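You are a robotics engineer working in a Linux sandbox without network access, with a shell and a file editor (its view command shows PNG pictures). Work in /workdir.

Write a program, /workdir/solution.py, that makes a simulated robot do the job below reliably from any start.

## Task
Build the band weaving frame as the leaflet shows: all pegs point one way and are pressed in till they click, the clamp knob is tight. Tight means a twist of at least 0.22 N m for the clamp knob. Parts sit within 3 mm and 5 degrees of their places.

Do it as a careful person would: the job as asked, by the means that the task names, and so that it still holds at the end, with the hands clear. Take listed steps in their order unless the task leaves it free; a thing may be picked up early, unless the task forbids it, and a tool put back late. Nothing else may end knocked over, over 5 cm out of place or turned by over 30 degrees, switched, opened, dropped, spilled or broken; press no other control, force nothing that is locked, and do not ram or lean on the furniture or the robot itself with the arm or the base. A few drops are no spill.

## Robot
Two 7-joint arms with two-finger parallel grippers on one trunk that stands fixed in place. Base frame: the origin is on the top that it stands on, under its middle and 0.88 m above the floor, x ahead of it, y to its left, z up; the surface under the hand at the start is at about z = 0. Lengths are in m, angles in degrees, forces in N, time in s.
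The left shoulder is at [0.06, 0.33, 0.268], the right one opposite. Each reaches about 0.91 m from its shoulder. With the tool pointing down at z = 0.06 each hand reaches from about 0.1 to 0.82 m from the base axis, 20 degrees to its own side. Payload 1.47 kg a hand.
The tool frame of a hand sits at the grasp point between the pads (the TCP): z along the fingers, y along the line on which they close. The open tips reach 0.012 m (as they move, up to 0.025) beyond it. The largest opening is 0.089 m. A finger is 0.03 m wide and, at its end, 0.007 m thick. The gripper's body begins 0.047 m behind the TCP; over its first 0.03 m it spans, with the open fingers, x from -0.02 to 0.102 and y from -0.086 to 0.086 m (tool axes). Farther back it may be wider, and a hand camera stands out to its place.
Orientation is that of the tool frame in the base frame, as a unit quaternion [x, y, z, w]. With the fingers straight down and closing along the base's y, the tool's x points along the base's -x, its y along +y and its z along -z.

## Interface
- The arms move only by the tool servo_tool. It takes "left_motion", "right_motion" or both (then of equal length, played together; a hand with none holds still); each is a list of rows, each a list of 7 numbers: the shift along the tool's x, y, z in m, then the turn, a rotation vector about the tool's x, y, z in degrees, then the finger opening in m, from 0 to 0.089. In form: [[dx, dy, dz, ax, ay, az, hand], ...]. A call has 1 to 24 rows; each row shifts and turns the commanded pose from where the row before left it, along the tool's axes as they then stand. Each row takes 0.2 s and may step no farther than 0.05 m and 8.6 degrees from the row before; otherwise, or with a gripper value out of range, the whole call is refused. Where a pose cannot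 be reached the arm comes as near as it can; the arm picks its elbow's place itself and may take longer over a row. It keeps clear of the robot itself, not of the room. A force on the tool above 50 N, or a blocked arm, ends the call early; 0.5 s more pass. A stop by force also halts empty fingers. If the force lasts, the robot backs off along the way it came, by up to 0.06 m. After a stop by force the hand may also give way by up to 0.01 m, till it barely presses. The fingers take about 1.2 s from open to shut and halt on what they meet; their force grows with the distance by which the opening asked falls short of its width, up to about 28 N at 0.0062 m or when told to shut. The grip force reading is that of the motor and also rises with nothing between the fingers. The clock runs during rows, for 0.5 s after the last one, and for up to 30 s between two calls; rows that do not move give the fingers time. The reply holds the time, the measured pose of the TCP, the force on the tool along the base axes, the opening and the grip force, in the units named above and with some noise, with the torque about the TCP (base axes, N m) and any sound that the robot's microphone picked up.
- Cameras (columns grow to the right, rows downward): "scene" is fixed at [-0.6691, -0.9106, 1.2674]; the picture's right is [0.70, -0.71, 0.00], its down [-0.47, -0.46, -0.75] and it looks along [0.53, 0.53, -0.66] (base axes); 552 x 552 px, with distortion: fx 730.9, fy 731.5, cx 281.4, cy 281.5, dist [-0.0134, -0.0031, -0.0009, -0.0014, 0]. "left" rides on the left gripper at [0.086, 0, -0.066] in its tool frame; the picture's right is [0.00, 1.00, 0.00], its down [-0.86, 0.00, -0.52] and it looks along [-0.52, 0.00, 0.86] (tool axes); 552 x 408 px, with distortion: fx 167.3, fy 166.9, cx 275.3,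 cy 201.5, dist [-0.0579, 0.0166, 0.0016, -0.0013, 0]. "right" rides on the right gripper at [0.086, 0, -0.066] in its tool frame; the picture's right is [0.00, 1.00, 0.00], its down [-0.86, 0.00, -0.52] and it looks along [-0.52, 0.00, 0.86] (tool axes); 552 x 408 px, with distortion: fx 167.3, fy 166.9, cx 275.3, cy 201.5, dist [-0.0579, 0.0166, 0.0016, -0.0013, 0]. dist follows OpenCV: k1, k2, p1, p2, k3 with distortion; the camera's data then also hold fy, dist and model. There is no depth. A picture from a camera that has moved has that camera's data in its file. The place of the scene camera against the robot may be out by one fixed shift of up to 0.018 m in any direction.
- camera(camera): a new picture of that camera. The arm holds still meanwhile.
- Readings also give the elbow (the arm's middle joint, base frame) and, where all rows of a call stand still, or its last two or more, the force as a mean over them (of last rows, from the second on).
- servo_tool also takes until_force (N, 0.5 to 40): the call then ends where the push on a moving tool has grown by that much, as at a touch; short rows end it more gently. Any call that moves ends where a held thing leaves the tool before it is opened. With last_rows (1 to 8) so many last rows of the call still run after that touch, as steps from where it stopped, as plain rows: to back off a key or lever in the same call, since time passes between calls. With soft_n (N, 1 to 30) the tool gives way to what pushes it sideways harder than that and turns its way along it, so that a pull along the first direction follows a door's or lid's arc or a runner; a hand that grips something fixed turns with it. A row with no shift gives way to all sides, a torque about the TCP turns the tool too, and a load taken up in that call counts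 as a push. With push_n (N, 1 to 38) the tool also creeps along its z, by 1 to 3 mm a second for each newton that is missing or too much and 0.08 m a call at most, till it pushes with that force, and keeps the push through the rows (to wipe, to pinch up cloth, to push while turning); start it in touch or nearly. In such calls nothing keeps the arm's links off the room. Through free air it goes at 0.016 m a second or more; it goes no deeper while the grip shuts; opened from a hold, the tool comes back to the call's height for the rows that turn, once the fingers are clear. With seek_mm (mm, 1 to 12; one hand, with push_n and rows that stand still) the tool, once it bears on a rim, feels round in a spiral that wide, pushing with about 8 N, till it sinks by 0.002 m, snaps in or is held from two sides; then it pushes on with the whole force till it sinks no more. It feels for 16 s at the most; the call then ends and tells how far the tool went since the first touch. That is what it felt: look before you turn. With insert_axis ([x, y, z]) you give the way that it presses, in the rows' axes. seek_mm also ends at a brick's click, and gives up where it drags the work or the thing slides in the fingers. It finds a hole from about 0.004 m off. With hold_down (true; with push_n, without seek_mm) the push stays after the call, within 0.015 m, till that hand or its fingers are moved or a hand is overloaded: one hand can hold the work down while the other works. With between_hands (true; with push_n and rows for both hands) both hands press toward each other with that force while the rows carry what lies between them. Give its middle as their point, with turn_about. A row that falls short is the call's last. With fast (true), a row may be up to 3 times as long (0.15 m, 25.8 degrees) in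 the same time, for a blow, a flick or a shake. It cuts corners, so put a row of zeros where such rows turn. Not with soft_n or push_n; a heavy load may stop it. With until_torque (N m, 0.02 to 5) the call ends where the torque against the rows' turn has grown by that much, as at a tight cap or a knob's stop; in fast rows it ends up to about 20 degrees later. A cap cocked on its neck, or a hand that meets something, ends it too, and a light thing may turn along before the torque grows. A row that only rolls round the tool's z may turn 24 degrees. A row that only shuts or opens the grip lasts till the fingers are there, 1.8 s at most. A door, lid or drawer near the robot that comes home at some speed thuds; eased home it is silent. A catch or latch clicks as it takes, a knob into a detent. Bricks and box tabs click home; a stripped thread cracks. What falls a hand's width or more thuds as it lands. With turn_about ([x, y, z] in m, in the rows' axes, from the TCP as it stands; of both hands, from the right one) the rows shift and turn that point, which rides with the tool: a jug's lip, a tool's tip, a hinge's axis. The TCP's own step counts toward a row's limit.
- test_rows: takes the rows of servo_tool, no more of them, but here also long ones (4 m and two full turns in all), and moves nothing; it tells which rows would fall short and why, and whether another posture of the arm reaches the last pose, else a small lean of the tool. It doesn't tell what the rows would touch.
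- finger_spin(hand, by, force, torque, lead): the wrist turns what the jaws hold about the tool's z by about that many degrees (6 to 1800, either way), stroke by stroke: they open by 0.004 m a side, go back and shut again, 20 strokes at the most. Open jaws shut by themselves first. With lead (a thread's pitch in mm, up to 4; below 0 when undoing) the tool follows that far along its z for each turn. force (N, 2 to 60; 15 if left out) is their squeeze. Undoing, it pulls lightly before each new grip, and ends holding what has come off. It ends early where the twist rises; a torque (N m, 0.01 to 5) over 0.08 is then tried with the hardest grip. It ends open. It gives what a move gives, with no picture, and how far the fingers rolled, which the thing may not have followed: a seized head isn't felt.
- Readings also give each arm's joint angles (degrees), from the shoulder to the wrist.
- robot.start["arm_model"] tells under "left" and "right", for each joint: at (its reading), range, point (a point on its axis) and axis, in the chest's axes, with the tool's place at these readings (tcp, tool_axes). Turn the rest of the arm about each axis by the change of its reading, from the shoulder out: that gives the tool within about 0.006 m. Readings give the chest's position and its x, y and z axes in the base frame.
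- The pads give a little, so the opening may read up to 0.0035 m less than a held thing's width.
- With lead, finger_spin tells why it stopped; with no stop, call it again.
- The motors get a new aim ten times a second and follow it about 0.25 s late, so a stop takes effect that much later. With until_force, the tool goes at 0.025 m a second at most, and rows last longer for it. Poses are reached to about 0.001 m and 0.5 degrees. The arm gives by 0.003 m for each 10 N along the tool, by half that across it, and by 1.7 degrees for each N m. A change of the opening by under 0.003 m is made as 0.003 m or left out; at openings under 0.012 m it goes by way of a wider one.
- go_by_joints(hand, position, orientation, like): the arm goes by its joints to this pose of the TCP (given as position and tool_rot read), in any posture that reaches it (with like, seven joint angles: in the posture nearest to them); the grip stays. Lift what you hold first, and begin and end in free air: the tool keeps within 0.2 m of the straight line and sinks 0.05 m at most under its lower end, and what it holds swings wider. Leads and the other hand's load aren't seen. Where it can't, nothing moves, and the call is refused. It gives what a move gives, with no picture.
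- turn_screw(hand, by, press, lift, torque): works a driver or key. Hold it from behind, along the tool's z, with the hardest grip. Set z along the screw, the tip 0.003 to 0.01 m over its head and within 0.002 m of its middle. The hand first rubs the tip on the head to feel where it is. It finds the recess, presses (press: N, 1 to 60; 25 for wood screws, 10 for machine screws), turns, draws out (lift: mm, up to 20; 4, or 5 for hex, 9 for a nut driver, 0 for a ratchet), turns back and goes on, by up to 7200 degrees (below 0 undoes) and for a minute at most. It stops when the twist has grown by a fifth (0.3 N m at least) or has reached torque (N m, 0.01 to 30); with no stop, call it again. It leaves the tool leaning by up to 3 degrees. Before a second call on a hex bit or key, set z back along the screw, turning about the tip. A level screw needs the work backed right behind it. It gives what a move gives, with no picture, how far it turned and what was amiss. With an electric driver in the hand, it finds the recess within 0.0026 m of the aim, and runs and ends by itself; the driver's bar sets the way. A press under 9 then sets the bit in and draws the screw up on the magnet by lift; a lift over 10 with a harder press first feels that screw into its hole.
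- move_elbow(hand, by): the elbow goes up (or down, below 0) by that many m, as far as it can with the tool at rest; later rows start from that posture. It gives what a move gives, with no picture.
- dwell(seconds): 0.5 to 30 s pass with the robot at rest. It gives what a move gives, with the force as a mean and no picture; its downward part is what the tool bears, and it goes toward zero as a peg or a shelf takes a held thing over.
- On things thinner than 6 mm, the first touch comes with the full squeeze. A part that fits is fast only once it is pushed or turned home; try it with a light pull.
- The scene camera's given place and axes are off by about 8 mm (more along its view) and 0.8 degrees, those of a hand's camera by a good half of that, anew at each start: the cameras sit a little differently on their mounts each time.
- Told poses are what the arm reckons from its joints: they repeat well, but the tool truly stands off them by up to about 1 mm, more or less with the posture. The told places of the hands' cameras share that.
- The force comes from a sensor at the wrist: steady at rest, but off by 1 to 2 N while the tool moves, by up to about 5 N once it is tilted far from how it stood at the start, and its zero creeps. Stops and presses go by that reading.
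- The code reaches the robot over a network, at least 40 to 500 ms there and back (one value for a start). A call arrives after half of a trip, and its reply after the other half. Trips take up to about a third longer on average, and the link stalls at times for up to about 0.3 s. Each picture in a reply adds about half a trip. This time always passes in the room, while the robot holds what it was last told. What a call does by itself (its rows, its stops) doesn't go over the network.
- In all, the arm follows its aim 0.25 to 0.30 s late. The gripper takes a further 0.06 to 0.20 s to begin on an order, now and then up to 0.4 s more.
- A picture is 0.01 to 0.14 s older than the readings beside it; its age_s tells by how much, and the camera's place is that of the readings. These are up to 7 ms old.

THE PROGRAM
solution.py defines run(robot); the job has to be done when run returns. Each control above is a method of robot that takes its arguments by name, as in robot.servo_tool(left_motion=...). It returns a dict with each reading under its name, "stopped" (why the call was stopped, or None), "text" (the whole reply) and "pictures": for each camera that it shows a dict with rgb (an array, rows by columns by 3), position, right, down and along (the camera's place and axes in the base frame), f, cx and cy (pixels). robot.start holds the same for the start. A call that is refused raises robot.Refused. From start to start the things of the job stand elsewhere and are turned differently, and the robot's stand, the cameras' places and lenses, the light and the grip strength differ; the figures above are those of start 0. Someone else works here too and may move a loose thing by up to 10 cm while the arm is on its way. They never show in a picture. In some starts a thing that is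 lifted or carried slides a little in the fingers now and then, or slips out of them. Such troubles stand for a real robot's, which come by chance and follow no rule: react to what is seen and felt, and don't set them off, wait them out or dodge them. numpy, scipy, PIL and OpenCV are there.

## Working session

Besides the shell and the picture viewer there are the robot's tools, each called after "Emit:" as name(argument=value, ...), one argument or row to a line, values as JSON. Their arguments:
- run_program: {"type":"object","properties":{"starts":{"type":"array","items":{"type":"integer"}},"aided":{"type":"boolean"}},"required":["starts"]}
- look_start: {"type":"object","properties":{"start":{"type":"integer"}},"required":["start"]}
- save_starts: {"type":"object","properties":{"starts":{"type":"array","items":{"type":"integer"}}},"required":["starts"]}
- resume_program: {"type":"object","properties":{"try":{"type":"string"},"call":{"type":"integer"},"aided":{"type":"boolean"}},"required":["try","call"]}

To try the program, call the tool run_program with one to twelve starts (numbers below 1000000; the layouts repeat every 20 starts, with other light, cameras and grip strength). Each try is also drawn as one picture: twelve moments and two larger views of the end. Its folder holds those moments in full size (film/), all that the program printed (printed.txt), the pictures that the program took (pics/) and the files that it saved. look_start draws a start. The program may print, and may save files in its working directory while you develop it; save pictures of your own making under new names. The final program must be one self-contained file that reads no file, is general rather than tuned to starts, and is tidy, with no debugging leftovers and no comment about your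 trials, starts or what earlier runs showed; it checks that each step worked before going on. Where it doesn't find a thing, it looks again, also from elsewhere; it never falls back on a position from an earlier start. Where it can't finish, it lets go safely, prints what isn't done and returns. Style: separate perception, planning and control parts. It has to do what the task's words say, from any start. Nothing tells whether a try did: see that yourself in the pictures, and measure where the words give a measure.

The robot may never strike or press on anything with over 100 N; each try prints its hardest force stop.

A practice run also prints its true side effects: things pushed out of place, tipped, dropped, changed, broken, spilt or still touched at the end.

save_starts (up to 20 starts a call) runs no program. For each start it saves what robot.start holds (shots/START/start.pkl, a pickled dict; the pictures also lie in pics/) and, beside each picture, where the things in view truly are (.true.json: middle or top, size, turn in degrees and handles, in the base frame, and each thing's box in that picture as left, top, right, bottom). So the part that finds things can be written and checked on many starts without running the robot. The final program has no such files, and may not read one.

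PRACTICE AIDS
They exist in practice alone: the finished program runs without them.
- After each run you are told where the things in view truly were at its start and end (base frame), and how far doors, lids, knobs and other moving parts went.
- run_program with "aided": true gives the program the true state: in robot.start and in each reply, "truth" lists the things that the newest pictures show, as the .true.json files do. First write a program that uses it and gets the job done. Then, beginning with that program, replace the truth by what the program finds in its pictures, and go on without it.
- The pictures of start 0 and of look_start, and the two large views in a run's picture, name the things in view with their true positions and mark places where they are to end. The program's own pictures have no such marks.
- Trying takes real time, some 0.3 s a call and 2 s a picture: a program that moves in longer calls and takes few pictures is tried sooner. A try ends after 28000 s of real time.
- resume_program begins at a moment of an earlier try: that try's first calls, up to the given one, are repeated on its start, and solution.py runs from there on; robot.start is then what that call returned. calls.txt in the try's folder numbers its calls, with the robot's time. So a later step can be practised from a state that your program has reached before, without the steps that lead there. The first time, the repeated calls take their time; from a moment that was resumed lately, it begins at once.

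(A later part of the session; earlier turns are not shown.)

View /workdir/tmp/m_scene0.png

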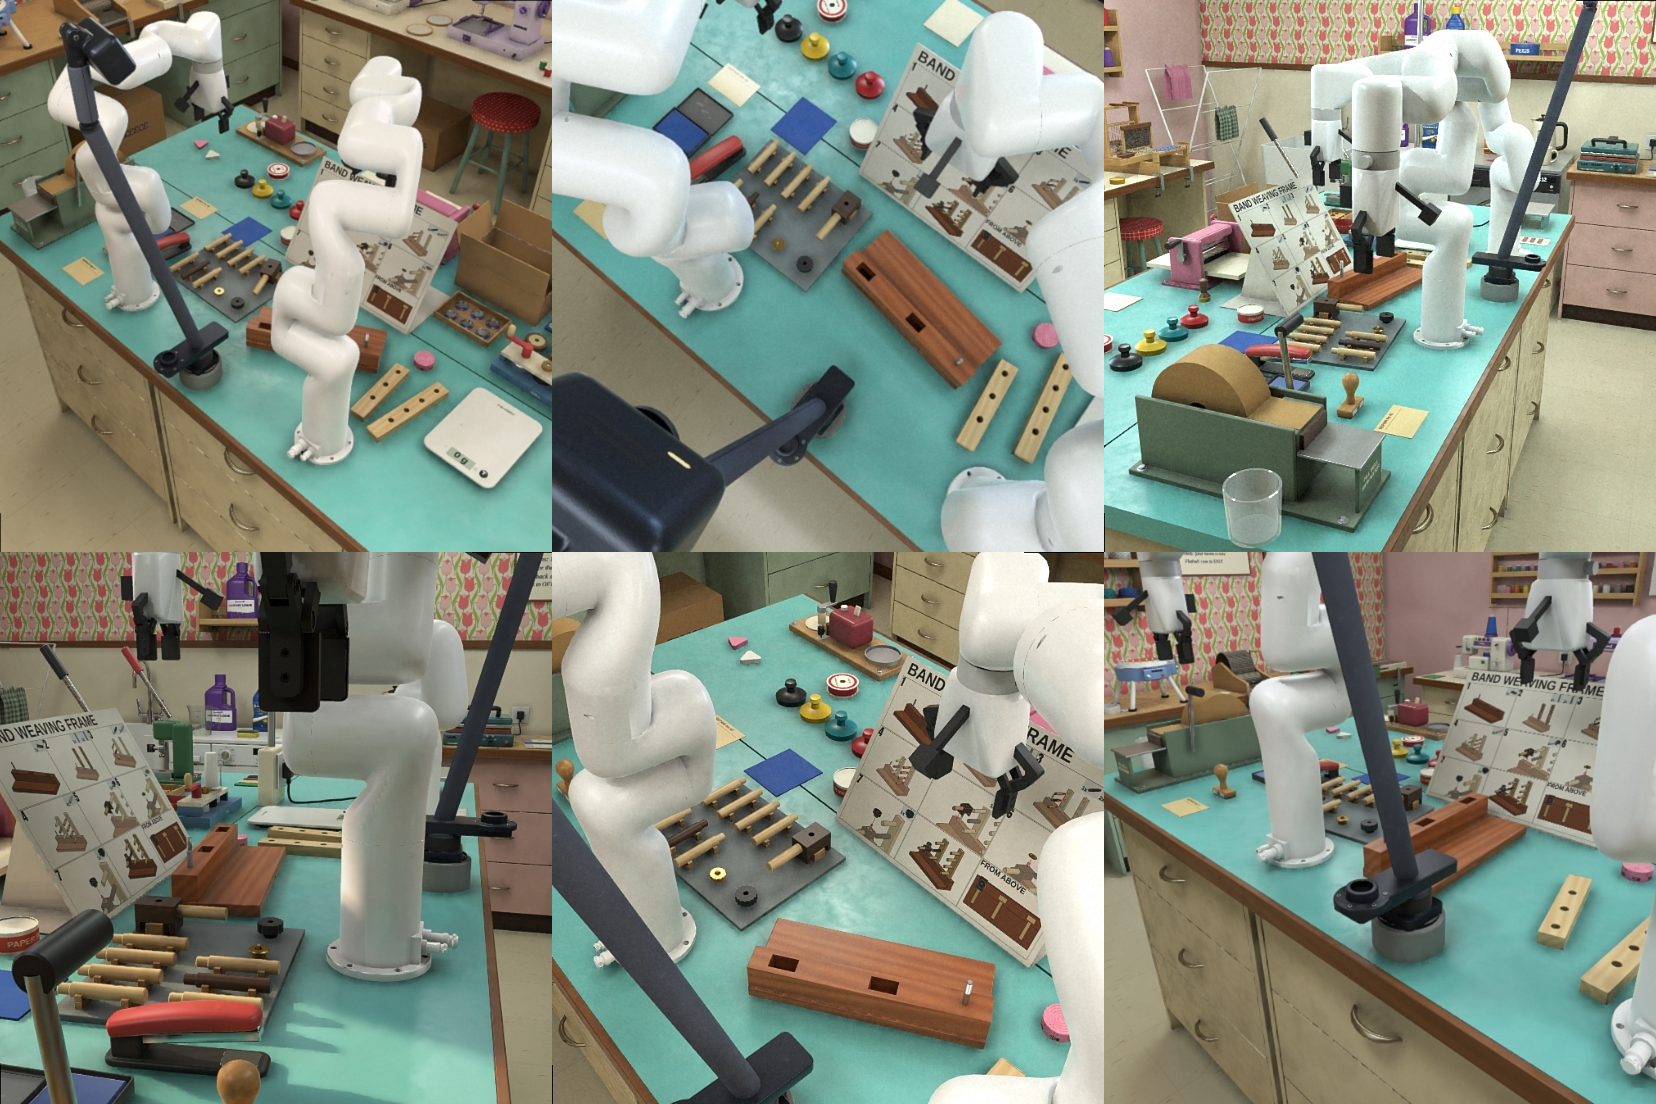

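View /workdir/tmp/m_right0.png

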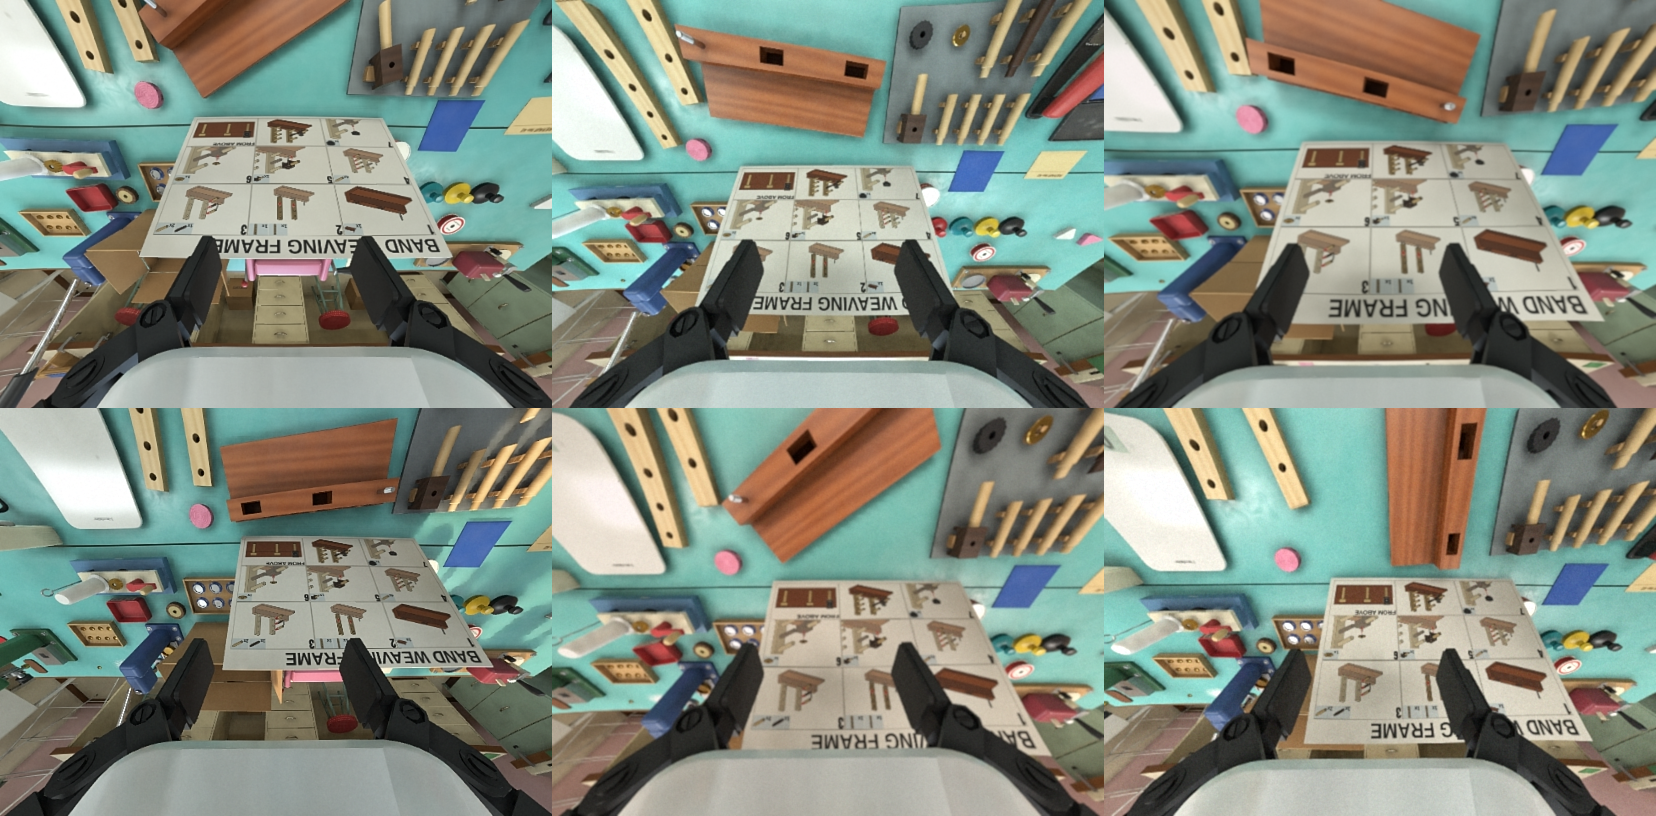

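```bash
cd /workdir; cat > tmp/lay.py <<'E'
import json,pickle
import numpy as np
def things(i):
    out=[];seen=set()
    for c in ['scene','left','right']:
        for t in json.load(open(f'/workdir/shots/{i}/pics/000_{c}.true.json'))['things']:
            k=(t['name'],tuple(t.get('centre',t.get('top',[]))))
            if k in seen: continue
            seen.add(k); out.append(t)
    return out
if __name__=='__main__':
  for i in range(20):
    s=pickle.load(open(f'shots/{i}/start.pkl','rb'))
    print('---',i,' L',s['left_position'],'R',s['right_position'],'scene',s['pictures']['scene']['position'], s['pictures']['left']['f'],s['pictures']['right']['f'])
    for t in things(i):
        if 'size' not in t: print('   ??',t); continue
        if t['name'] in('warp peg','mount board card','repair ticket','brass washer'): continue
        print('  ',t['name'],t['centre'],t['yaw'],t['tilt'])
E
python3 tmp/lay.py
```

```text
--- 0  L [0.4202, 0.4091, 0.333] R [0.4954, -0.0756, 0.3468] scene [-0.6691 -0.9106  1.2674] 167.3 167.3
   weaving frame base [0.266, -0.122, 0.053] 118.0 0
   short frame post [0.244, -0.337, 0.01] -86.0 0
   tall frame post [0.242, -0.415, 0.01] -99.0 0
   tension block [0.319, 0.11, 0.027] -74.0 10
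   dark heddle peg [0.221, 0.275, 0.024] -90.0 90
   clamp knob [0.21, 0.1, 0.018] -90.0 0
   weaving frame leaflet [0.53, -0.055, 0.133] -90.0 0
--- 1  L [0.4083, 0.4937, 0.3246] R [0.3885, 0.0499, 0.3306] scene [-0.0284 -0.0563  1.0763] 167.3 167.3
   weaving frame base [0.28, -0.025, 0.053] 82.0 0
   short frame post [0.208, -0.236, 0.01] -83.0 0
   tall frame post [0.275, -0.324, 0.01] -81.0 0
   tension block [0.314, 0.216, 0.031] -89.0 0
   dark heddle peg [0.209, 0.379, 0.024] -89.0 90
   clamp knob [0.201, 0.204, 0.018] -89.0 0
   weaving frame leaflet [0.53, 0.045, 0.133] -90.0 0
   ?? {'name': 'stapler arm', 'centre': [0.252, 0.497, 0.041], 'handles': [[0.211, 0.503, 0.056]], 'moves': 'turns', 'axis': [-0.14, -0.99, 0.0], 'pivot': [0.309, 0.489, 0.024], 'now': -0.0, 'shut_open': [0.0, 9.0], 'box': [136, 135, 191, 183]}
--- 2  L [0.0686, 0.7304, 0.3061] R [0.4549, 0.0859, 0.2918] scene [-0.3595  1.7865  0.6647] 167.3 167.3
   weaving frame base [0.3, 0.075, 0.053] -103.0 0
   short frame post [0.231, -0.134, 0.01] -92.0 0
   tall frame post [0.237, -0.216, 0.01] -94.0 0
   tension block [0.315, 0.324, 0.031] -85.0 0
   dark heddle peg [0.198, 0.479, 0.024] -85.0 90
   clamp knob [0.203, 0.304, 0.018] -85.0 0
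   ?? {'name': 'gummed tape dispenser lever', 'centre': [0.155, 0.872, 0.186], 'handles': [[0.16, 0.858, 0.22]], 'moves': 'turns', 'axis': [0.0, -1.0, 0.0], 'pivot': [0.14, 0.886, 0.07], 'now': -0.0, 'shut_open': [0.0, 65.0], 'box': [170, 313, 199, 390]}
   weaving frame leaflet [0.53, 0.145, 0.133] -90.0 0
   rubber stamp [0.12, 0.71, 0.039] -90.0 0
--- 3  L [0.068, 0.7307, 0.3427] R [0.4623, 0.015, 0.361] scene [-0.0351  1.1508  0.3683] 167.3 167.3
   weaving frame base [0.32, 0.078, 0.053] -83.0 0
   short frame post [0.244, -0.128, 0.01] -92.0 0
   tall frame post [0.233, -0.215, 0.01] -99.0 0
   tension block [0.314, 0.322, 0.031] -87.0 0
   dark heddle peg [0.203, 0.481, 0.024] -87.0 90
   clamp knob [0.201, 0.305, 0.018] -87.0 0
   ?? {'name': 'gummed tape dispenser lever', 'centre': [0.155, 0.872, 0.186], 'handles': [[0.16, 0.858, 0.22]], 'moves': 'turns', 'axis': [0.0, -1.0, 0.0], 'pivot': [0.14, 0.886, 0.07], 'now': -0.0, 'shut_open': [0.0, 65.0], 'box': [11, 357, 114, 563]}
   weaving frame leaflet [0.53, 0.145, 0.133] -90.0 0
   rubber stamp [0.12, 0.71, 0.039] -90.0 0
--- 4  L [0.0686, 0.7305, 0.3209] R [0.388, 0.0531, 0.2857] scene [-0.2019 -0.3776  0.8423] 167.3 167.3
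   weaving frame base [0.249, 0.06, 0.053] 124.0 0
   short frame post [0.199, -0.16, 0.01] 95.0 0
   tall frame post [0.249, -0.233, 0.01] -96.0 0
   tension block [0.314, 0.309, 0.031] -86.0 0
   dark heddle peg [0.202, 0.467, 0.024] -86.0 90
   clamp knob [0.202, 0.292, 0.018] -86.0 0
   ?? {'name': 'gummed tape dispenser lever', 'centre': [0.155, 0.872, 0.186], 'handles': [[0.16, 0.858, 0.22]], 'moves': 'turns', 'axis': [0.0, -1.0, 0.0], 'pivot': [0.14, 0.886, 0.07], 'now': -0.0, 'shut_open': [0.0, 65.0]}
   weaving frame leaflet [0.53, 0.145, 0.133] -90.0 0
   rubber stamp [0.12, 0.71, 0.039] -90.0 0
--- 5  L [0.0678, 0.7303, 0.3201] R [0.3898, 0.0376, 0.2978] scene [-0.4474 -0.4313  0.4661] 167.3 167.3
   weaving frame base [0.238, 0.122, 0.053] 4.0 0
   short frame post [0.206, -0.124, 0.01] 106.0 0
   tall frame post [0.172, -0.239, 0.01] -92.0 0
   tension block [0.309, 0.317, 0.031] -82.0 0
   dark heddle peg [0.185, 0.466, 0.024] -82.0 90
   clamp knob [0.198, 0.291, 0.018] -82.0 0
   ?? {'name': 'gummed tape dispenser lever', 'centre': [0.155, 0.872, 0.186], 'handles': [[0.16, 0.858, 0.22]], 'moves': 'turns', 'axis': [0.0, -1.0, 0.0], 'pivot': [0.14, 0.886, 0.07], 'now': -0.0, 'shut_open': [0.0, 65.0], 'box': [81, 133, 101, 199]}
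   weaving frame leaflet [0.53, 0.145, 0.133] -90.0 0
   rubber stamp [0.12, 0.71, 0.039] -90.0 0
--- 6  L [0.4092, 0.343, 0.2695] R [0.3886, -0.0489, 0.2933] scene [-0.1175 -0.075   1.0303] 167.3 167.3
   weaving frame base [0.234, -0.124, 0.053] -80.0 0
   short frame post [0.254, -0.342, 0.01] -94.0 0
   tall frame post [0.264, -0.432, 0.01] -100.0 0
   tension block [0.323, 0.11, 0.031] -90.0 0
   dark heddle peg [0.221, 0.275, 0.024] -90.0 90
   clamp knob [0.21, 0.1, 0.018] -90.0 0
   weaving frame leaflet [0.53, -0.055, 0.133] -90.0 0
   ?? {'name': 'stapler arm', 'centre': [0.33, 0.41, 0.041], 'handles': [[0.289, 0.41, 0.056]], 'moves': 'turns', 'axis': [0.01, -1.0, 0.0], 'pivot': [0.388, 0.411, 0.024], 'now': -0.0, 'shut_open': [0.0, 9.0], 'box': [51, 197, 89, 263]}
--- 7  L [0.3537, 0.5342, 0.3558] R [0.461, 0.0396, 0.2572] scene [-0.1441  1.0814  0.9031] 167.3 167.3
   weaving frame base [0.236, -0.036, 0.053] 162.0 0
   short frame post [0.232, -0.229, 0.01] -106.0 0
   tall frame post [0.258, -0.333, 0.01] -91.0 0
   tension block [0.323, 0.21, 0.031] -90.0 0
   dark heddle peg [0.221, 0.375, 0.024] -90.0 90
   clamp knob [0.21, 0.2, 0.018] -90.0 0
   weaving frame leaflet [0.53, 0.045, 0.133] -90.0 0
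   ?? {'name': 'stapler arm', 'centre': [0.281, 0.484, 0.041], 'handles': [[0.24, 0.485, 0.056]], 'moves': 'turns', 'axis': [-0.03, -1.0, 0.0], 'pivot': [0.339, 0.483, 0.024], 'now': -0.0, 'shut_open': [0.0, 9.0], 'box': [131, 440, 220, 485]}
   ?? {'name': 'gummed tape dispenser lever', 'centre': [0.155, 0.772, 0.186], 'handles': [[0.16, 0.758, 0.22]], 'moves': 'turns', 'axis': [0.0, -1.0, 0.0], 'pivot': [0.14, 0.786, 0.07], 'now': -0.0, 'shut_open': [0.0, 65.0], 'box': [130, 555, 150, 563]}
--- 8  L [0.0686, 0.7302, 0.3069] R [0.4532, 0.0894, 0.2878] scene [-0.2731 -0.3425  0.7845] 167.3 167.3
   weaving frame base [0.248, 0.089, 0.053] 164.0 0
   short frame post [0.173, -0.125, 0.01] -95.0 0
   tall frame post [0.175, -0.23, 0.01] -102.0 0
   tension block [0.323, 0.31, 0.031] -90.0 0
   dark heddle peg [0.221, 0.475, 0.024] -90.0 90
   clamp knob [0.21, 0.3, 0.018] -90.0 0
   ?? {'name': 'gummed tape dispenser lever', 'centre': [0.155, 0.872, 0.186], 'handles': [[0.16, 0.858, 0.22]], 'moves': 'turns', 'axis': [0.0, -1.0, 0.0], 'pivot': [0.14, 0.886, 0.07], 'now': -0.0, 'shut_open': [0.0, 65.0], 'box': [63, 107, 73, 142]}
   weaving frame leaflet [0.53, 0.145, 0.133] -90.0 0
   rubber stamp [0.12, 0.71, 0.039] -90.0 0
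--- 9  L [0.416, 0.3412, 0.2647] R [0.5259, -0.0296, 0.311] scene [0.0229 0.0173 1.0331] 167.3 167.3
   weaving frame base [0.263, -0.127, 0.053] -103.0 0
   short frame post [0.254, -0.342, 0.01] -88.0 0
   tall frame post [0.254, -0.426, 0.01] -80.0 0
   tension block [0.323, 0.11, 0.031] -90.0 0
   dark heddle peg [0.221, 0.275, 0.024] -90.0 90
   clamp knob [0.21, 0.1, 0.018] -90.0 0
   weaving frame leaflet [0.53, -0.055, 0.133] -90.0 0
   paste pot [0.51, 0.2, 0.015] -90.0 0
--- 10  L [0.458, 0.4804, 0.3013] R [0.4588, 0.0567, 0.268] scene [-0.0864 -0.1515  1.0431] 167.3 167.3
   weaving frame base [0.248, -0.066, 0.053] 180.0 0
   short frame post [0.174, -0.227, 0.01] -92.0 0
   tall frame post [0.298, -0.341, 0.01] -87.0 0
   tension block [0.313, 0.203, 0.031] -90.0 0
   dark heddle peg [0.211, 0.368, 0.024] -90.0 90
   clamp knob [0.199, 0.194, 0.018] -90.0 0
   weaving frame leaflet [0.53, 0.045, 0.133] -90.0 0
   ?? {'name': 'stapler arm', 'centre': [0.27, 0.507, 0.041], 'handles': [[0.229, 0.514, 0.056]], 'moves': 'turns', 'axis': [-0.15, -0.99, 0.0], 'pivot': [0.327, 0.499, 0.024], 'now': -0.0, 'shut_open': [0.0, 9.0], 'box': [205, 170, 224, 186]}
--- 11  L [0.4255, 0.3756, 0.2894] R [0.46, -0.054, 0.2591] scene [ 0.0016 -0.056   1.0642] 167.3 167.3
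   weaving frame base [0.304, -0.131, 0.053] -74.0 0
   short frame post [0.246, -0.363, 0.01] -90.0 0
   tall frame post [0.273, -0.425, 0.01] -91.0 0
   tension block [0.32, 0.104, 0.031] -89.0 0
   dark heddle peg [0.215, 0.267, 0.024] -89.0 90
   clamp knob [0.207, 0.092, 0.018] -89.0 0
   weaving frame leaflet [0.53, -0.055, 0.133] -90.0 0
   ?? {'name': 'stapler arm', 'centre': [0.311, 0.414, 0.041], 'handles': [[0.269, 0.413, 0.056]], 'moves': 'turns', 'axis': [0.01, -1.0, 0.0], 'pivot': [0.368, 0.414, 0.024], 'now': -0.0, 'shut_open': [0.0, 9.0], 'box': [42, 209, 79, 281]}
--- 12  L [0.4202, 0.4834, 0.2625] R [0.4626, 0.0188, 0.3633] scene [-0.0216 -0.0939  1.0603] 167.3 167.3
   weaving frame base [0.24, -0.027, 0.053] 172.0 0
   short frame post [0.202, -0.208, 0.01] 101.0 0
   tall frame post [0.309, -0.325, 0.01] -91.0 0
   tension block [0.322, 0.203, 0.031] -90.0 0
   dark heddle peg [0.218, 0.367, 0.024] -90.0 90
   clamp knob [0.209, 0.193, 0.018] -90.0 0
   weaving frame leaflet [0.53, 0.045, 0.133] -90.0 0
--- 13  L [0.0681, 0.7304, 0.3629] R [0.388, 0.0502, 0.3137] scene [-0.3485  0.7778  0.7982] 167.3 167.3
   weaving frame base [0.257, 0.058, 0.053] 94.0 0
   short frame post [0.179, -0.146, 0.01] -94.0 0
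   tall frame post [0.275, -0.244, 0.01] -92.0 0
   tension block [0.309, 0.319, 0.031] -93.0 0
   dark heddle peg [0.217, 0.49, 0.024] -93.0 90
   clamp knob [0.195, 0.316, 0.018] -93.0 0
   ?? {'name': 'gummed tape dispenser lever', 'centre': [0.155, 0.872, 0.186], 'handles': [[0.16, 0.858, 0.22]], 'moves': 'turns', 'axis': [0.0, -1.0, 0.0], 'pivot': [0.14, 0.886, 0.07], 'now': -0.0, 'shut_open': [0.0, 65.0]}
   weaving frame leaflet [0.53, 0.145, 0.133] -90.0 0
   rubber stamp [0.12, 0.71, 0.039] -90.0 0
--- 14  L [0.0685, 0.7302, 0.3637] R [0.3879, 0.0546, 0.2899] scene [-0.0695  1.1341  0.4192] 167.3 167.3
   weaving frame base [0.284, 0.063, 0.053] -85.0 0
   short frame post [0.242, -0.145, 0.01] -85.0 0
   tall frame post [0.213, -0.235, 0.01] -97.0 0
   tension block [0.329, 0.317, 0.027] 90.0 0
   dark heddle peg [0.2, 0.469, 0.024] -87.0 90
   clamp knob [0.197, 0.294, 0.018] -87.0 0
   ?? {'name': 'gummed tape dispenser lever', 'centre': [0.155, 0.872, 0.186], 'handles': [[0.16, 0.858, 0.22]], 'moves': 'turns', 'axis': [0.0, -1.0, 0.0], 'pivot': [0.14, 0.886, 0.07], 'now': -0.0, 'shut_open': [0.0, 65.0], 'box': [0, 382, 52, 563]}
   weaving frame leaflet [0.53, 0.145, 0.133] -90.0 0
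   rubber stamp [0.12, 0.71, 0.039] -90.0 0
--- 15  L [0.0681, 0.7305, 0.3647] R [0.4619, 0.0235, 0.3563] scene [-0.4884  1.0682  0.927 ] 167.3 167.3
   weaving frame base [0.239, 0.064, 0.053] -119.0 0
   short frame post [0.23, -0.155, 0.01] -89.0 0
   tall frame post [0.22, -0.227, 0.01] -93.0 0
   tension block [0.323, 0.31, 0.031] -90.0 0
   dark heddle peg [0.221, 0.475, 0.024] -90.0 90
   clamp knob [0.21, 0.3, 0.018] -90.0 0
   ?? {'name': 'gummed tape dispenser lever', 'centre': [0.155, 0.872, 0.186], 'handles': [[0.16, 0.858, 0.22]], 'moves': 'turns', 'axis': [0.0, -1.0, 0.0], 'pivot': [0.14, 0.886, 0.07], 'now': -0.0, 'shut_open': [0.0, 65.0], 'box': [0, 443, 21, 558]}
   weaving frame leaflet [0.53, 0.145, 0.133] -90.0 0
   rubber stamp [0.12, 0.71, 0.039] -90.0 0
--- 16  L [0.0679, 0.7304, 0.2876] R [0.4628, 0.0184, 0.2802] scene [-0.2818 -0.4055  0.7088] 167.3 167.3
   weaving frame base [0.246, 0.053, 0.053] -176.0 0
   short frame post [0.184, -0.149, 0.01] -93.0 0
   tall frame post [0.22, -0.237, 0.01] -85.0 0
   tension block [0.317, 0.317, 0.031] -91.0 0
   dark heddle peg [0.219, 0.484, 0.024] -91.0 90
   clamp knob [0.204, 0.31, 0.018] -91.0 0
   ?? {'name': 'gummed tape dispenser lever', 'centre': [0.155, 0.872, 0.186], 'handles': [[0.16, 0.858, 0.22]], 'moves': 'turns', 'axis': [0.0, -1.0, 0.0], 'pivot': [0.14, 0.886, 0.07], 'now': -0.0, 'shut_open': [0.0, 65.0], 'box': [69, 75, 87, 147]}
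   weaving frame leaflet [0.53, 0.145, 0.133] -90.0 0
   rubber stamp [0.12, 0.71, 0.039] -90.0 0
--- 17  L [0.3685, 0.4656, 0.3441] R [0.3866, 0.0619, 0.2935] scene [-0.0655  0.7692  0.6767] 167.3 167.3
   weaving frame base [0.244, -0.068, 0.053] 0.0 0
   short frame post [0.187, -0.215, 0.01] -82.0 0
   tall frame post [0.27, -0.325, 0.01] -82.0 0
   tension block [0.316, 0.124, 0.018] 38.0 10
   dark heddle peg [0.221, 0.375, 0.024] -90.0 90
   clamp knob [0.21, 0.2, 0.018] -90.0 0
   weaving frame leaflet [0.53, 0.045, 0.133] -90.0 0
   ?? {'name': 'stapler arm', 'centre': [0.23, 0.49, 0.041], 'handles': [[0.189, 0.488, 0.056]], 'moves': 'turns', 'axis': [0.04, -1.0, 0.0], 'pivot': [0.288, 0.493, 0.024], 'now': -0.0, 'shut_open': [0.0, 9.0], 'box': [114, 490, 232, 565]}
--- 18  L [0.0676, 0.7306, 0.2694] R [0.4556, 0.0828, 0.2891] scene [-0.4277  1.3242  0.5294] 167.3 167.3
   weaving frame base [0.248, 0.1, 0.053] 5.0 0
   short frame post [0.208, -0.114, 0.01] 93.0 0
   tall frame post [0.215, -0.201, 0.01] -77.0 0
   tension block [0.326, 0.284, 0.027] 81.0 0
   dark heddle peg [0.221, 0.475, 0.024] -90.0 90
   clamp knob [0.21, 0.3, 0.018] -90.0 0
   ?? {'name': 'gummed tape dispenser lever', 'centre': [0.155, 0.872, 0.186], 'handles': [[0.16, 0.858, 0.22]], 'moves': 'turns', 'axis': [0.0, -1.0, 0.0], 'pivot': [0.14, 0.886, 0.07], 'now': -0.0, 'shut_open': [0.0, 65.0], 'box': [2, 341, 61, 462]}
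   weaving frame leaflet [0.53, 0.145, 0.133] -90.0 0
   rubber stamp [0.12, 0.71, 0.039] -90.0 0
--- 19  L [0.3344, 0.5168, 0.3642] R [0.3882, 0.051, 0.2846] scene [-0.2783  1.2526  0.4819] 167.3 167.3
   weaving frame base [0.276, -0.029, 0.053] -102.0 0
   short frame post [0.223, -0.27, 0.01] -90.0 0
   tall frame post [0.322, -0.341, 0.01] -85.0 0
   tension block [0.314, 0.219, 0.031] -89.0 0
   dark heddle peg [0.21, 0.383, 0.024] -89.0 90
   clamp knob [0.201, 0.208, 0.018] -89.0 0
   weaving frame leaflet [0.53, 0.045, 0.133] -90.0 0
   ?? {'name': 'stapler arm', 'centre': [0.256, 0.508, 0.041], 'handles': [[0.215, 0.508, 0.056]], 'moves': 'turns', 'axis': [-0.02, -1.0, 0.0], 'pivot': [0.314, 0.507, 0.024], 'now': -0.0, 'shut_open': [0.0, 9.0], 'box': [127, 412, 221, 445]}
   ?? {'name': 'gummed tape dispenser lever', 'centre': [0.155, 0.772, 0.186], 'handles': [[0.16, 0.758, 0.22]], 'moves': 'turns', 'axis': [0.0, -1.0, 0.0], 'pivot': [0.14, 0.786, 0.07], 'now': -0.0, 'shut_open': [0.0, 65.0], 'box': [63, 361, 123, 496]}
```

Emit:
look_start(
  start=4,
)

```text
time_s: 0.0
left_position: [0.0686, 0.7305, 0.3209]
left_tool_rot: [0.003, 1.0, 0.001, 0.0]
left_ft_force: [-0.2, -0.1, -0.1]
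left_wrist_torque: [0.01, -0.02, 0.0]
left_width: 0.0889
left_grip_force: 0.0
left_joint angles: [-86.7, -15.3, -1.8, 117.6, -0.5, 77.7, 91.5]
left_elbow: [0.057, 0.3029, 0.564]
right_position: [0.388, 0.0531, 0.2857]
right_tool_rot: [-0.001, 1.0, 0.001, 0.001]
right_ft_force: [0.0, 0.0, 0.0]
right_wrist_torque: [0.01, -0.01, 0.0]
right_width: 0.0889
right_grip_force: 0.1
right_joint angles: [44.9, 4.9, 4.8, 101.6, -0.4, 73.4, -130.3]
right_elbow: [0.1121, -0.272, 0.5549]
chest position: [0.0, 0.0003, 0.2681]
chest axes: [[1.0, 0.0004, 0.0], [-0.0004, 1.0, 0.0], [0.0, 0.0, 1.0]]
pictures: runs/002_start4/pics/000_scene.png, runs/002_start4/pics/000_right.png, runs/002_start4/pics/000_left.png
```

```bash
cd /workdir; python3 -c "
from PIL import Image
for c,n in (('scene',(552,552)),):
  for k in range(1,4):
    W=Image.new('RGB',(n[0]*3,n[1]*2))
    for j in range(6):
        if k*6+j<20: W.paste(Image.open(f'shots/{k*6+j}/pics/000_{c}.png'),(n[0]*(j%3),n[1]*(j//3)))
    W.save(f'tmp/m_{c}{k}.png')
"
```

```text
(no output)
```

View /workdir/tmp/m_scene1.png

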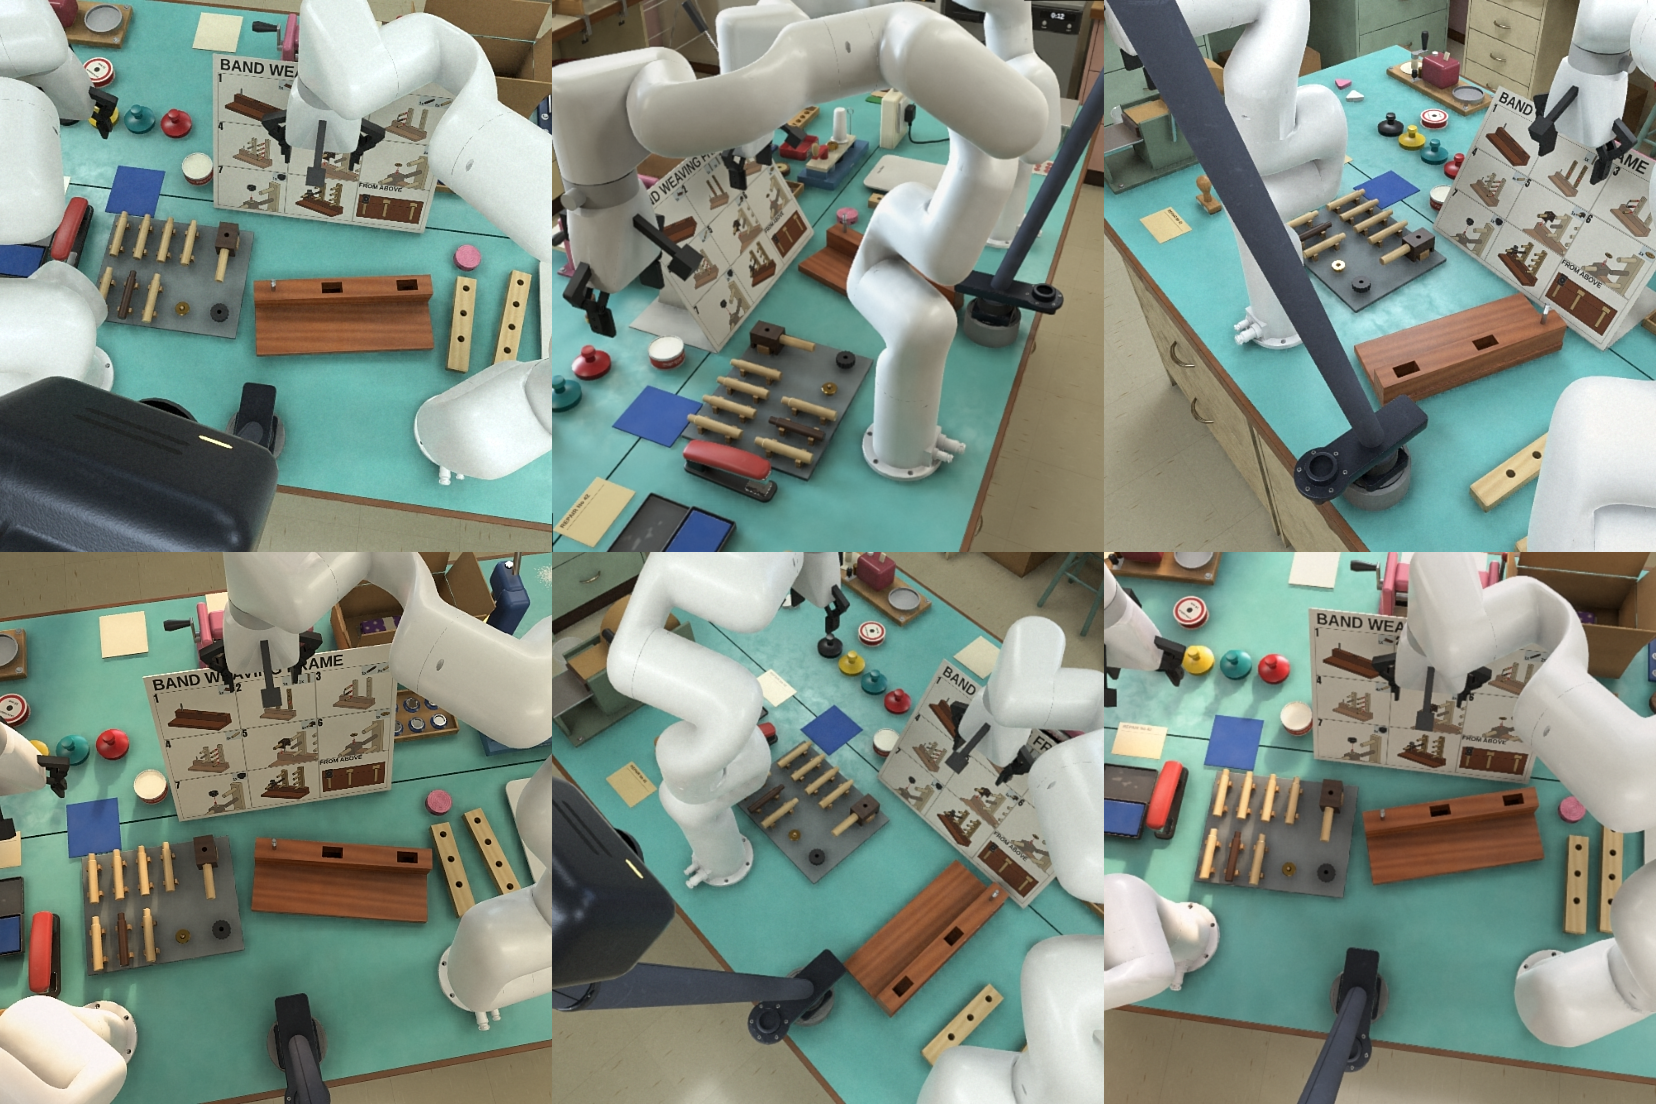

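View /workdir/tmp/m_scene2.png

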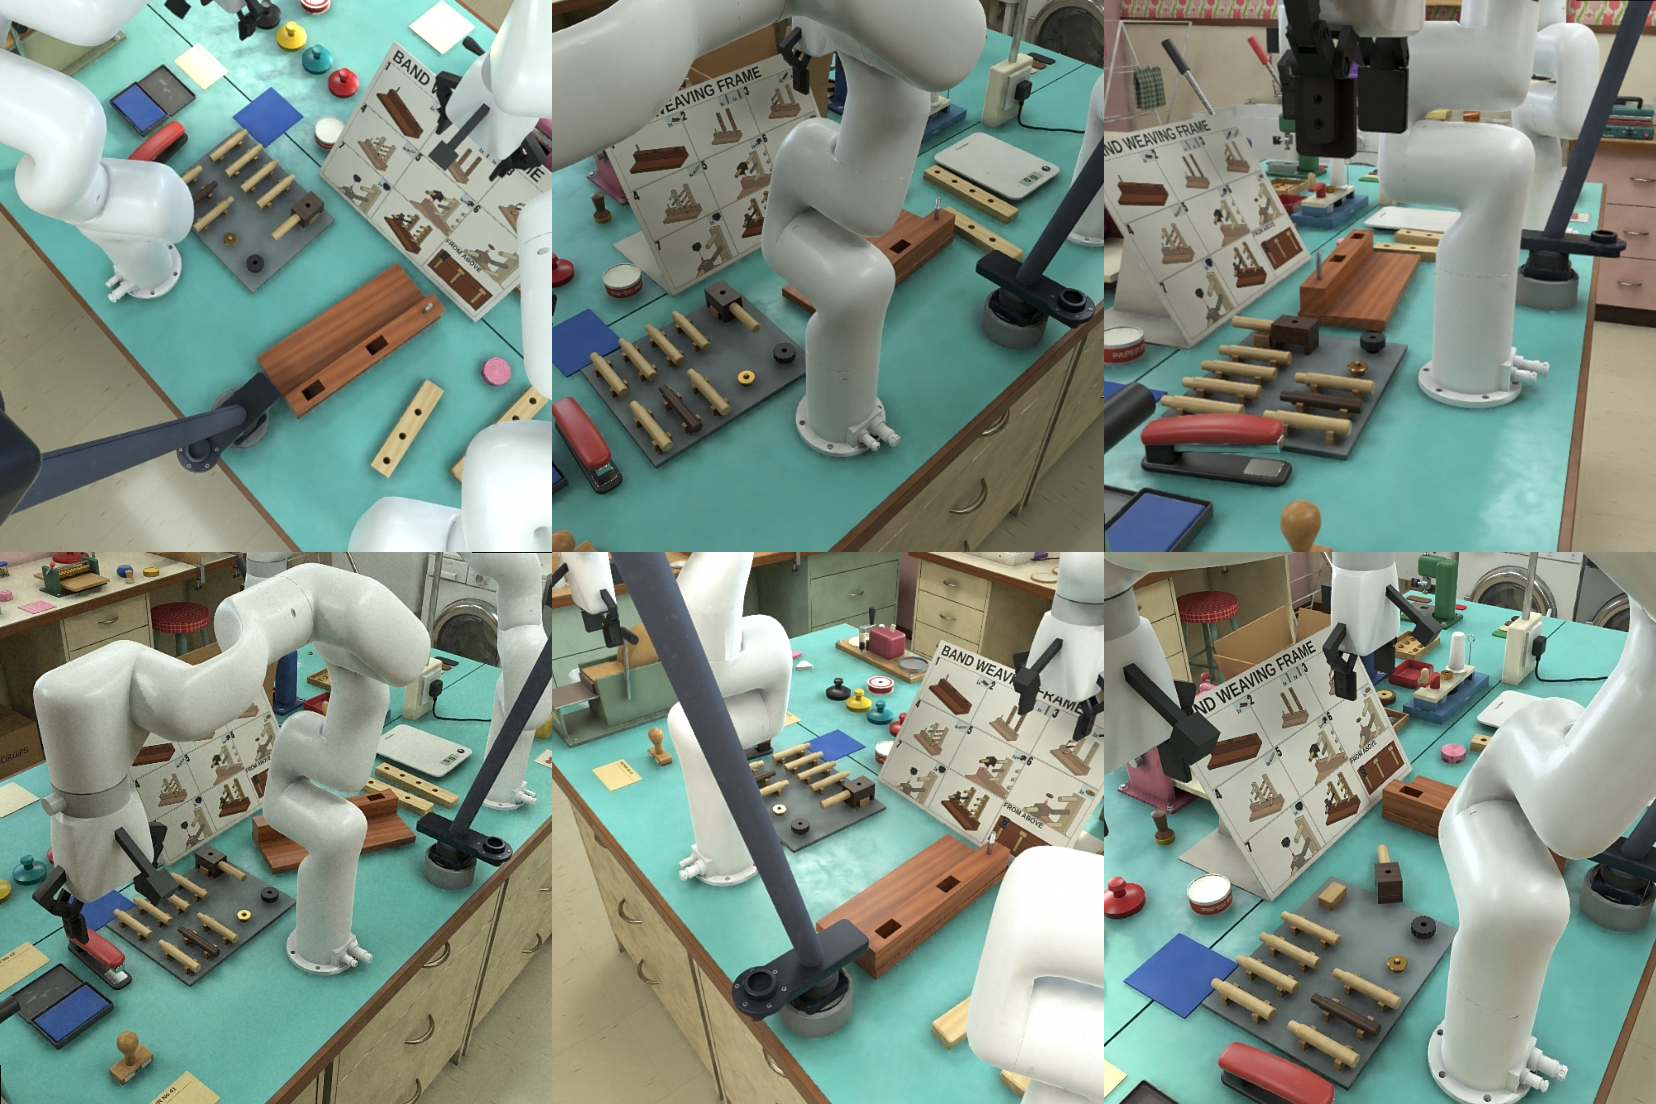

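View /workdir/runs/002_start4/pics/000_scene.png

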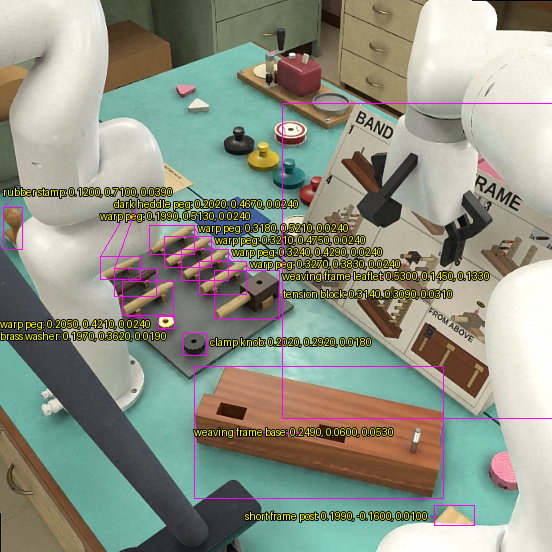

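```bash
cd /workdir; cat > tmp/geo.py <<'E'
import numpy as np, cv2, json
def load(path):
    j=json.load(open(path.replace('.png','.json')))
    j={k:(np.array(v) if isinstance(v,list) else v) for k,v in j.items()}
    j['rgb']=cv2.imread(path)[:,:,::-1].copy()
    return j
def project(c,P):
    P=np.asarray(P,float); d=P-c['position']
    z=d@c['along']; x=d@c['right']/z; y=d@c['down']/z
    k1,k2,p1,p2,k3=c['dist']; r2=x*x+y*y
    s=1+k1*r2+k2*r2*r2+k3*r2**3
    xd=x*s+2*p1*x*y+p2*(r2+2*x*x); yd=y*s+p1*(r2+2*y*y)+2*p2*x*y
    return np.stack([c['f']*xd+c['cx'],c['fy']*yd+c['cy']],-1)
def ray(c,uv):
    uv=np.asarray(uv,float); sh=uv.shape
    K=np.array([[c['f'],0,c['cx']],[0,c['fy'],c['cy']],[0,0,1]])
    n=cv2.undistortPointsIter(uv.reshape(-1,1,2),K,np.array(c['dist'],float),None,None,(3,50,1e-9)).reshape(sh)
    d=n[...,:1]*c['right']+n[...,1:]*c['down']+c['along']
    return d/np.linalg.norm(d,axis=-1,keepdims=True)
def onz(c,uv,z):
    d=ray(c,uv); t=(z-c['position'][2])/d[...,2]
    return c['position']+t[...,None]*d
def tri(cs,uvs):
    A=np.zeros((3,3));b=np.zeros(3)
    for c,uv in zip(cs,uvs):
        d=ray(c,uv); M=np.eye(3)-np.outer(d,d); A+=M;b+=M@c['position']
    return np.linalg.solve(A,b)
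def rectify(c,o,u,v,nu,nv,res):
    a,b=np.meshgrid(np.arange(nu)*res,np.arange(nv)*res)
    P=np.asarray(o)+a[...,None]*np.asarray(u)+b[...,None]*np.asarray(v)
    uv=project(c,P).astype(np.float32)
    bad=((P-c['position'])@c['along'])<=0.005
    uv[bad]=-10
    return cv2.remap(c['rgb'],uv[...,0],uv[...,1],cv2.INTER_CUBIC)
E
python3 -c "
import sys; sys.path.insert(0,'tmp')
from geo import *
c=load('shots/0/pics/000_right.png')
for uv in [(192,118),(383,118)]: print(onz(c,uv,0.0))
for uv in [(139,257),(454,257)]: print(onz(c,uv,0.265))
"

```

```text
[ 0.4361584 -0.2642484  0.       ]
[0.43447682 0.16930116 0.        ]
[ 0.58514862 -0.25945012  0.265     ]
[0.58630387 0.16987129 0.265     ]
```

```bash
cd /workdir; cat > tmp/lib0.py <<'E'
import numpy as np, pickle
from scipy.spatial.transform import Rotation as Rot
def RZ(a): return Rot.from_euler('z',a,degrees=True).as_matrix()
def RY(a): return Rot.from_euler('y',a,degrees=True).as_matrix()
def RX(a): return Rot.from_euler('x',a,degrees=True).as_matrix()
DOWN=np.diag([-1.,1,-1])
class Arm:
    def __init__(s,robot,hand):
        s.r=robot;s.h=hand;s.last=robot.start;s.w=robot.start[hand+'_width']
        s.sync()
    def sync(s):
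        s.p=np.array(s.last[s.h+'_position']);s.R=Rot.from_quat(s.last[s.h+'_tool_rot']).as_matrix()
    def rows(s,p,R,w=None,step=0.045,ang=8.0):
        if w is None: w=s.w
        p=np.array(p,float)
        rv=Rot.from_matrix(s.R.T@R).as_rotvec(degrees=True)
        n=max(1,int(np.ceil(max(np.linalg.norm(p-s.p)/step,np.linalg.norm(rv)/ang))))
        out=[];Rc=s.R
        for i in range(n):
            out.append([*(Rc.T@(p-s.p)/n),*(rv/n),w]); Rc=Rc@Rot.from_rotvec(rv/n,degrees=True).as_matrix()
        return [[float(x) for x in r] for r in out]
    def move(s,p,R=None,w=None,step=0.045,ang=8.0,**kw):
        if R is None: R=s.R
        rows=s.rows(p,R,w,step,ang)
        for i in range(0,len(rows),24):
            s.last=s.r.servo_tool(**{s.h+'_motion':rows[i:i+24]},**kw)
            if s.last['stopped']: break
        if w is not None: s.w=w
        s.sync()
        print(s.h,'->',np.round(p,4),'err',np.round((s.p-p)*1e3,1),round(np.degrees(Rot.from_matrix(s.R.T@R).magnitude()),2),'stop',s.last['stopped'],s.last[s.h+'_joint angles'],list(s.last.get('pictures',{})))
        return s.last
    def pic(s):
        return s.r.camera(camera=s.h)
E
cat tmp/lib0.py > solution.py; cat >> solution.py <<'E'
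def run(robot):
    a=Arm(robot,'right')
    y0=0.045
    up=np.array([0.5,0,0.866]); n=np.array([-0.866,0,0.5])
    R=RY(-35)@DOWN
    a.move([0.38,0.045,0.33],R)
    print(a.last['text'])
    for v in (0.25,0.17,0.09):
        for dy in (0.14,0,-0.14):
            p=np.array([0.435,y0+dy,0])+up*v+n*0.04
            a.move(p,R)
            r=a.pic()
    print(r['text'], list(r))
    a.move([0.38,0.045,0.33],R)
E
```

```text
(no output)
```

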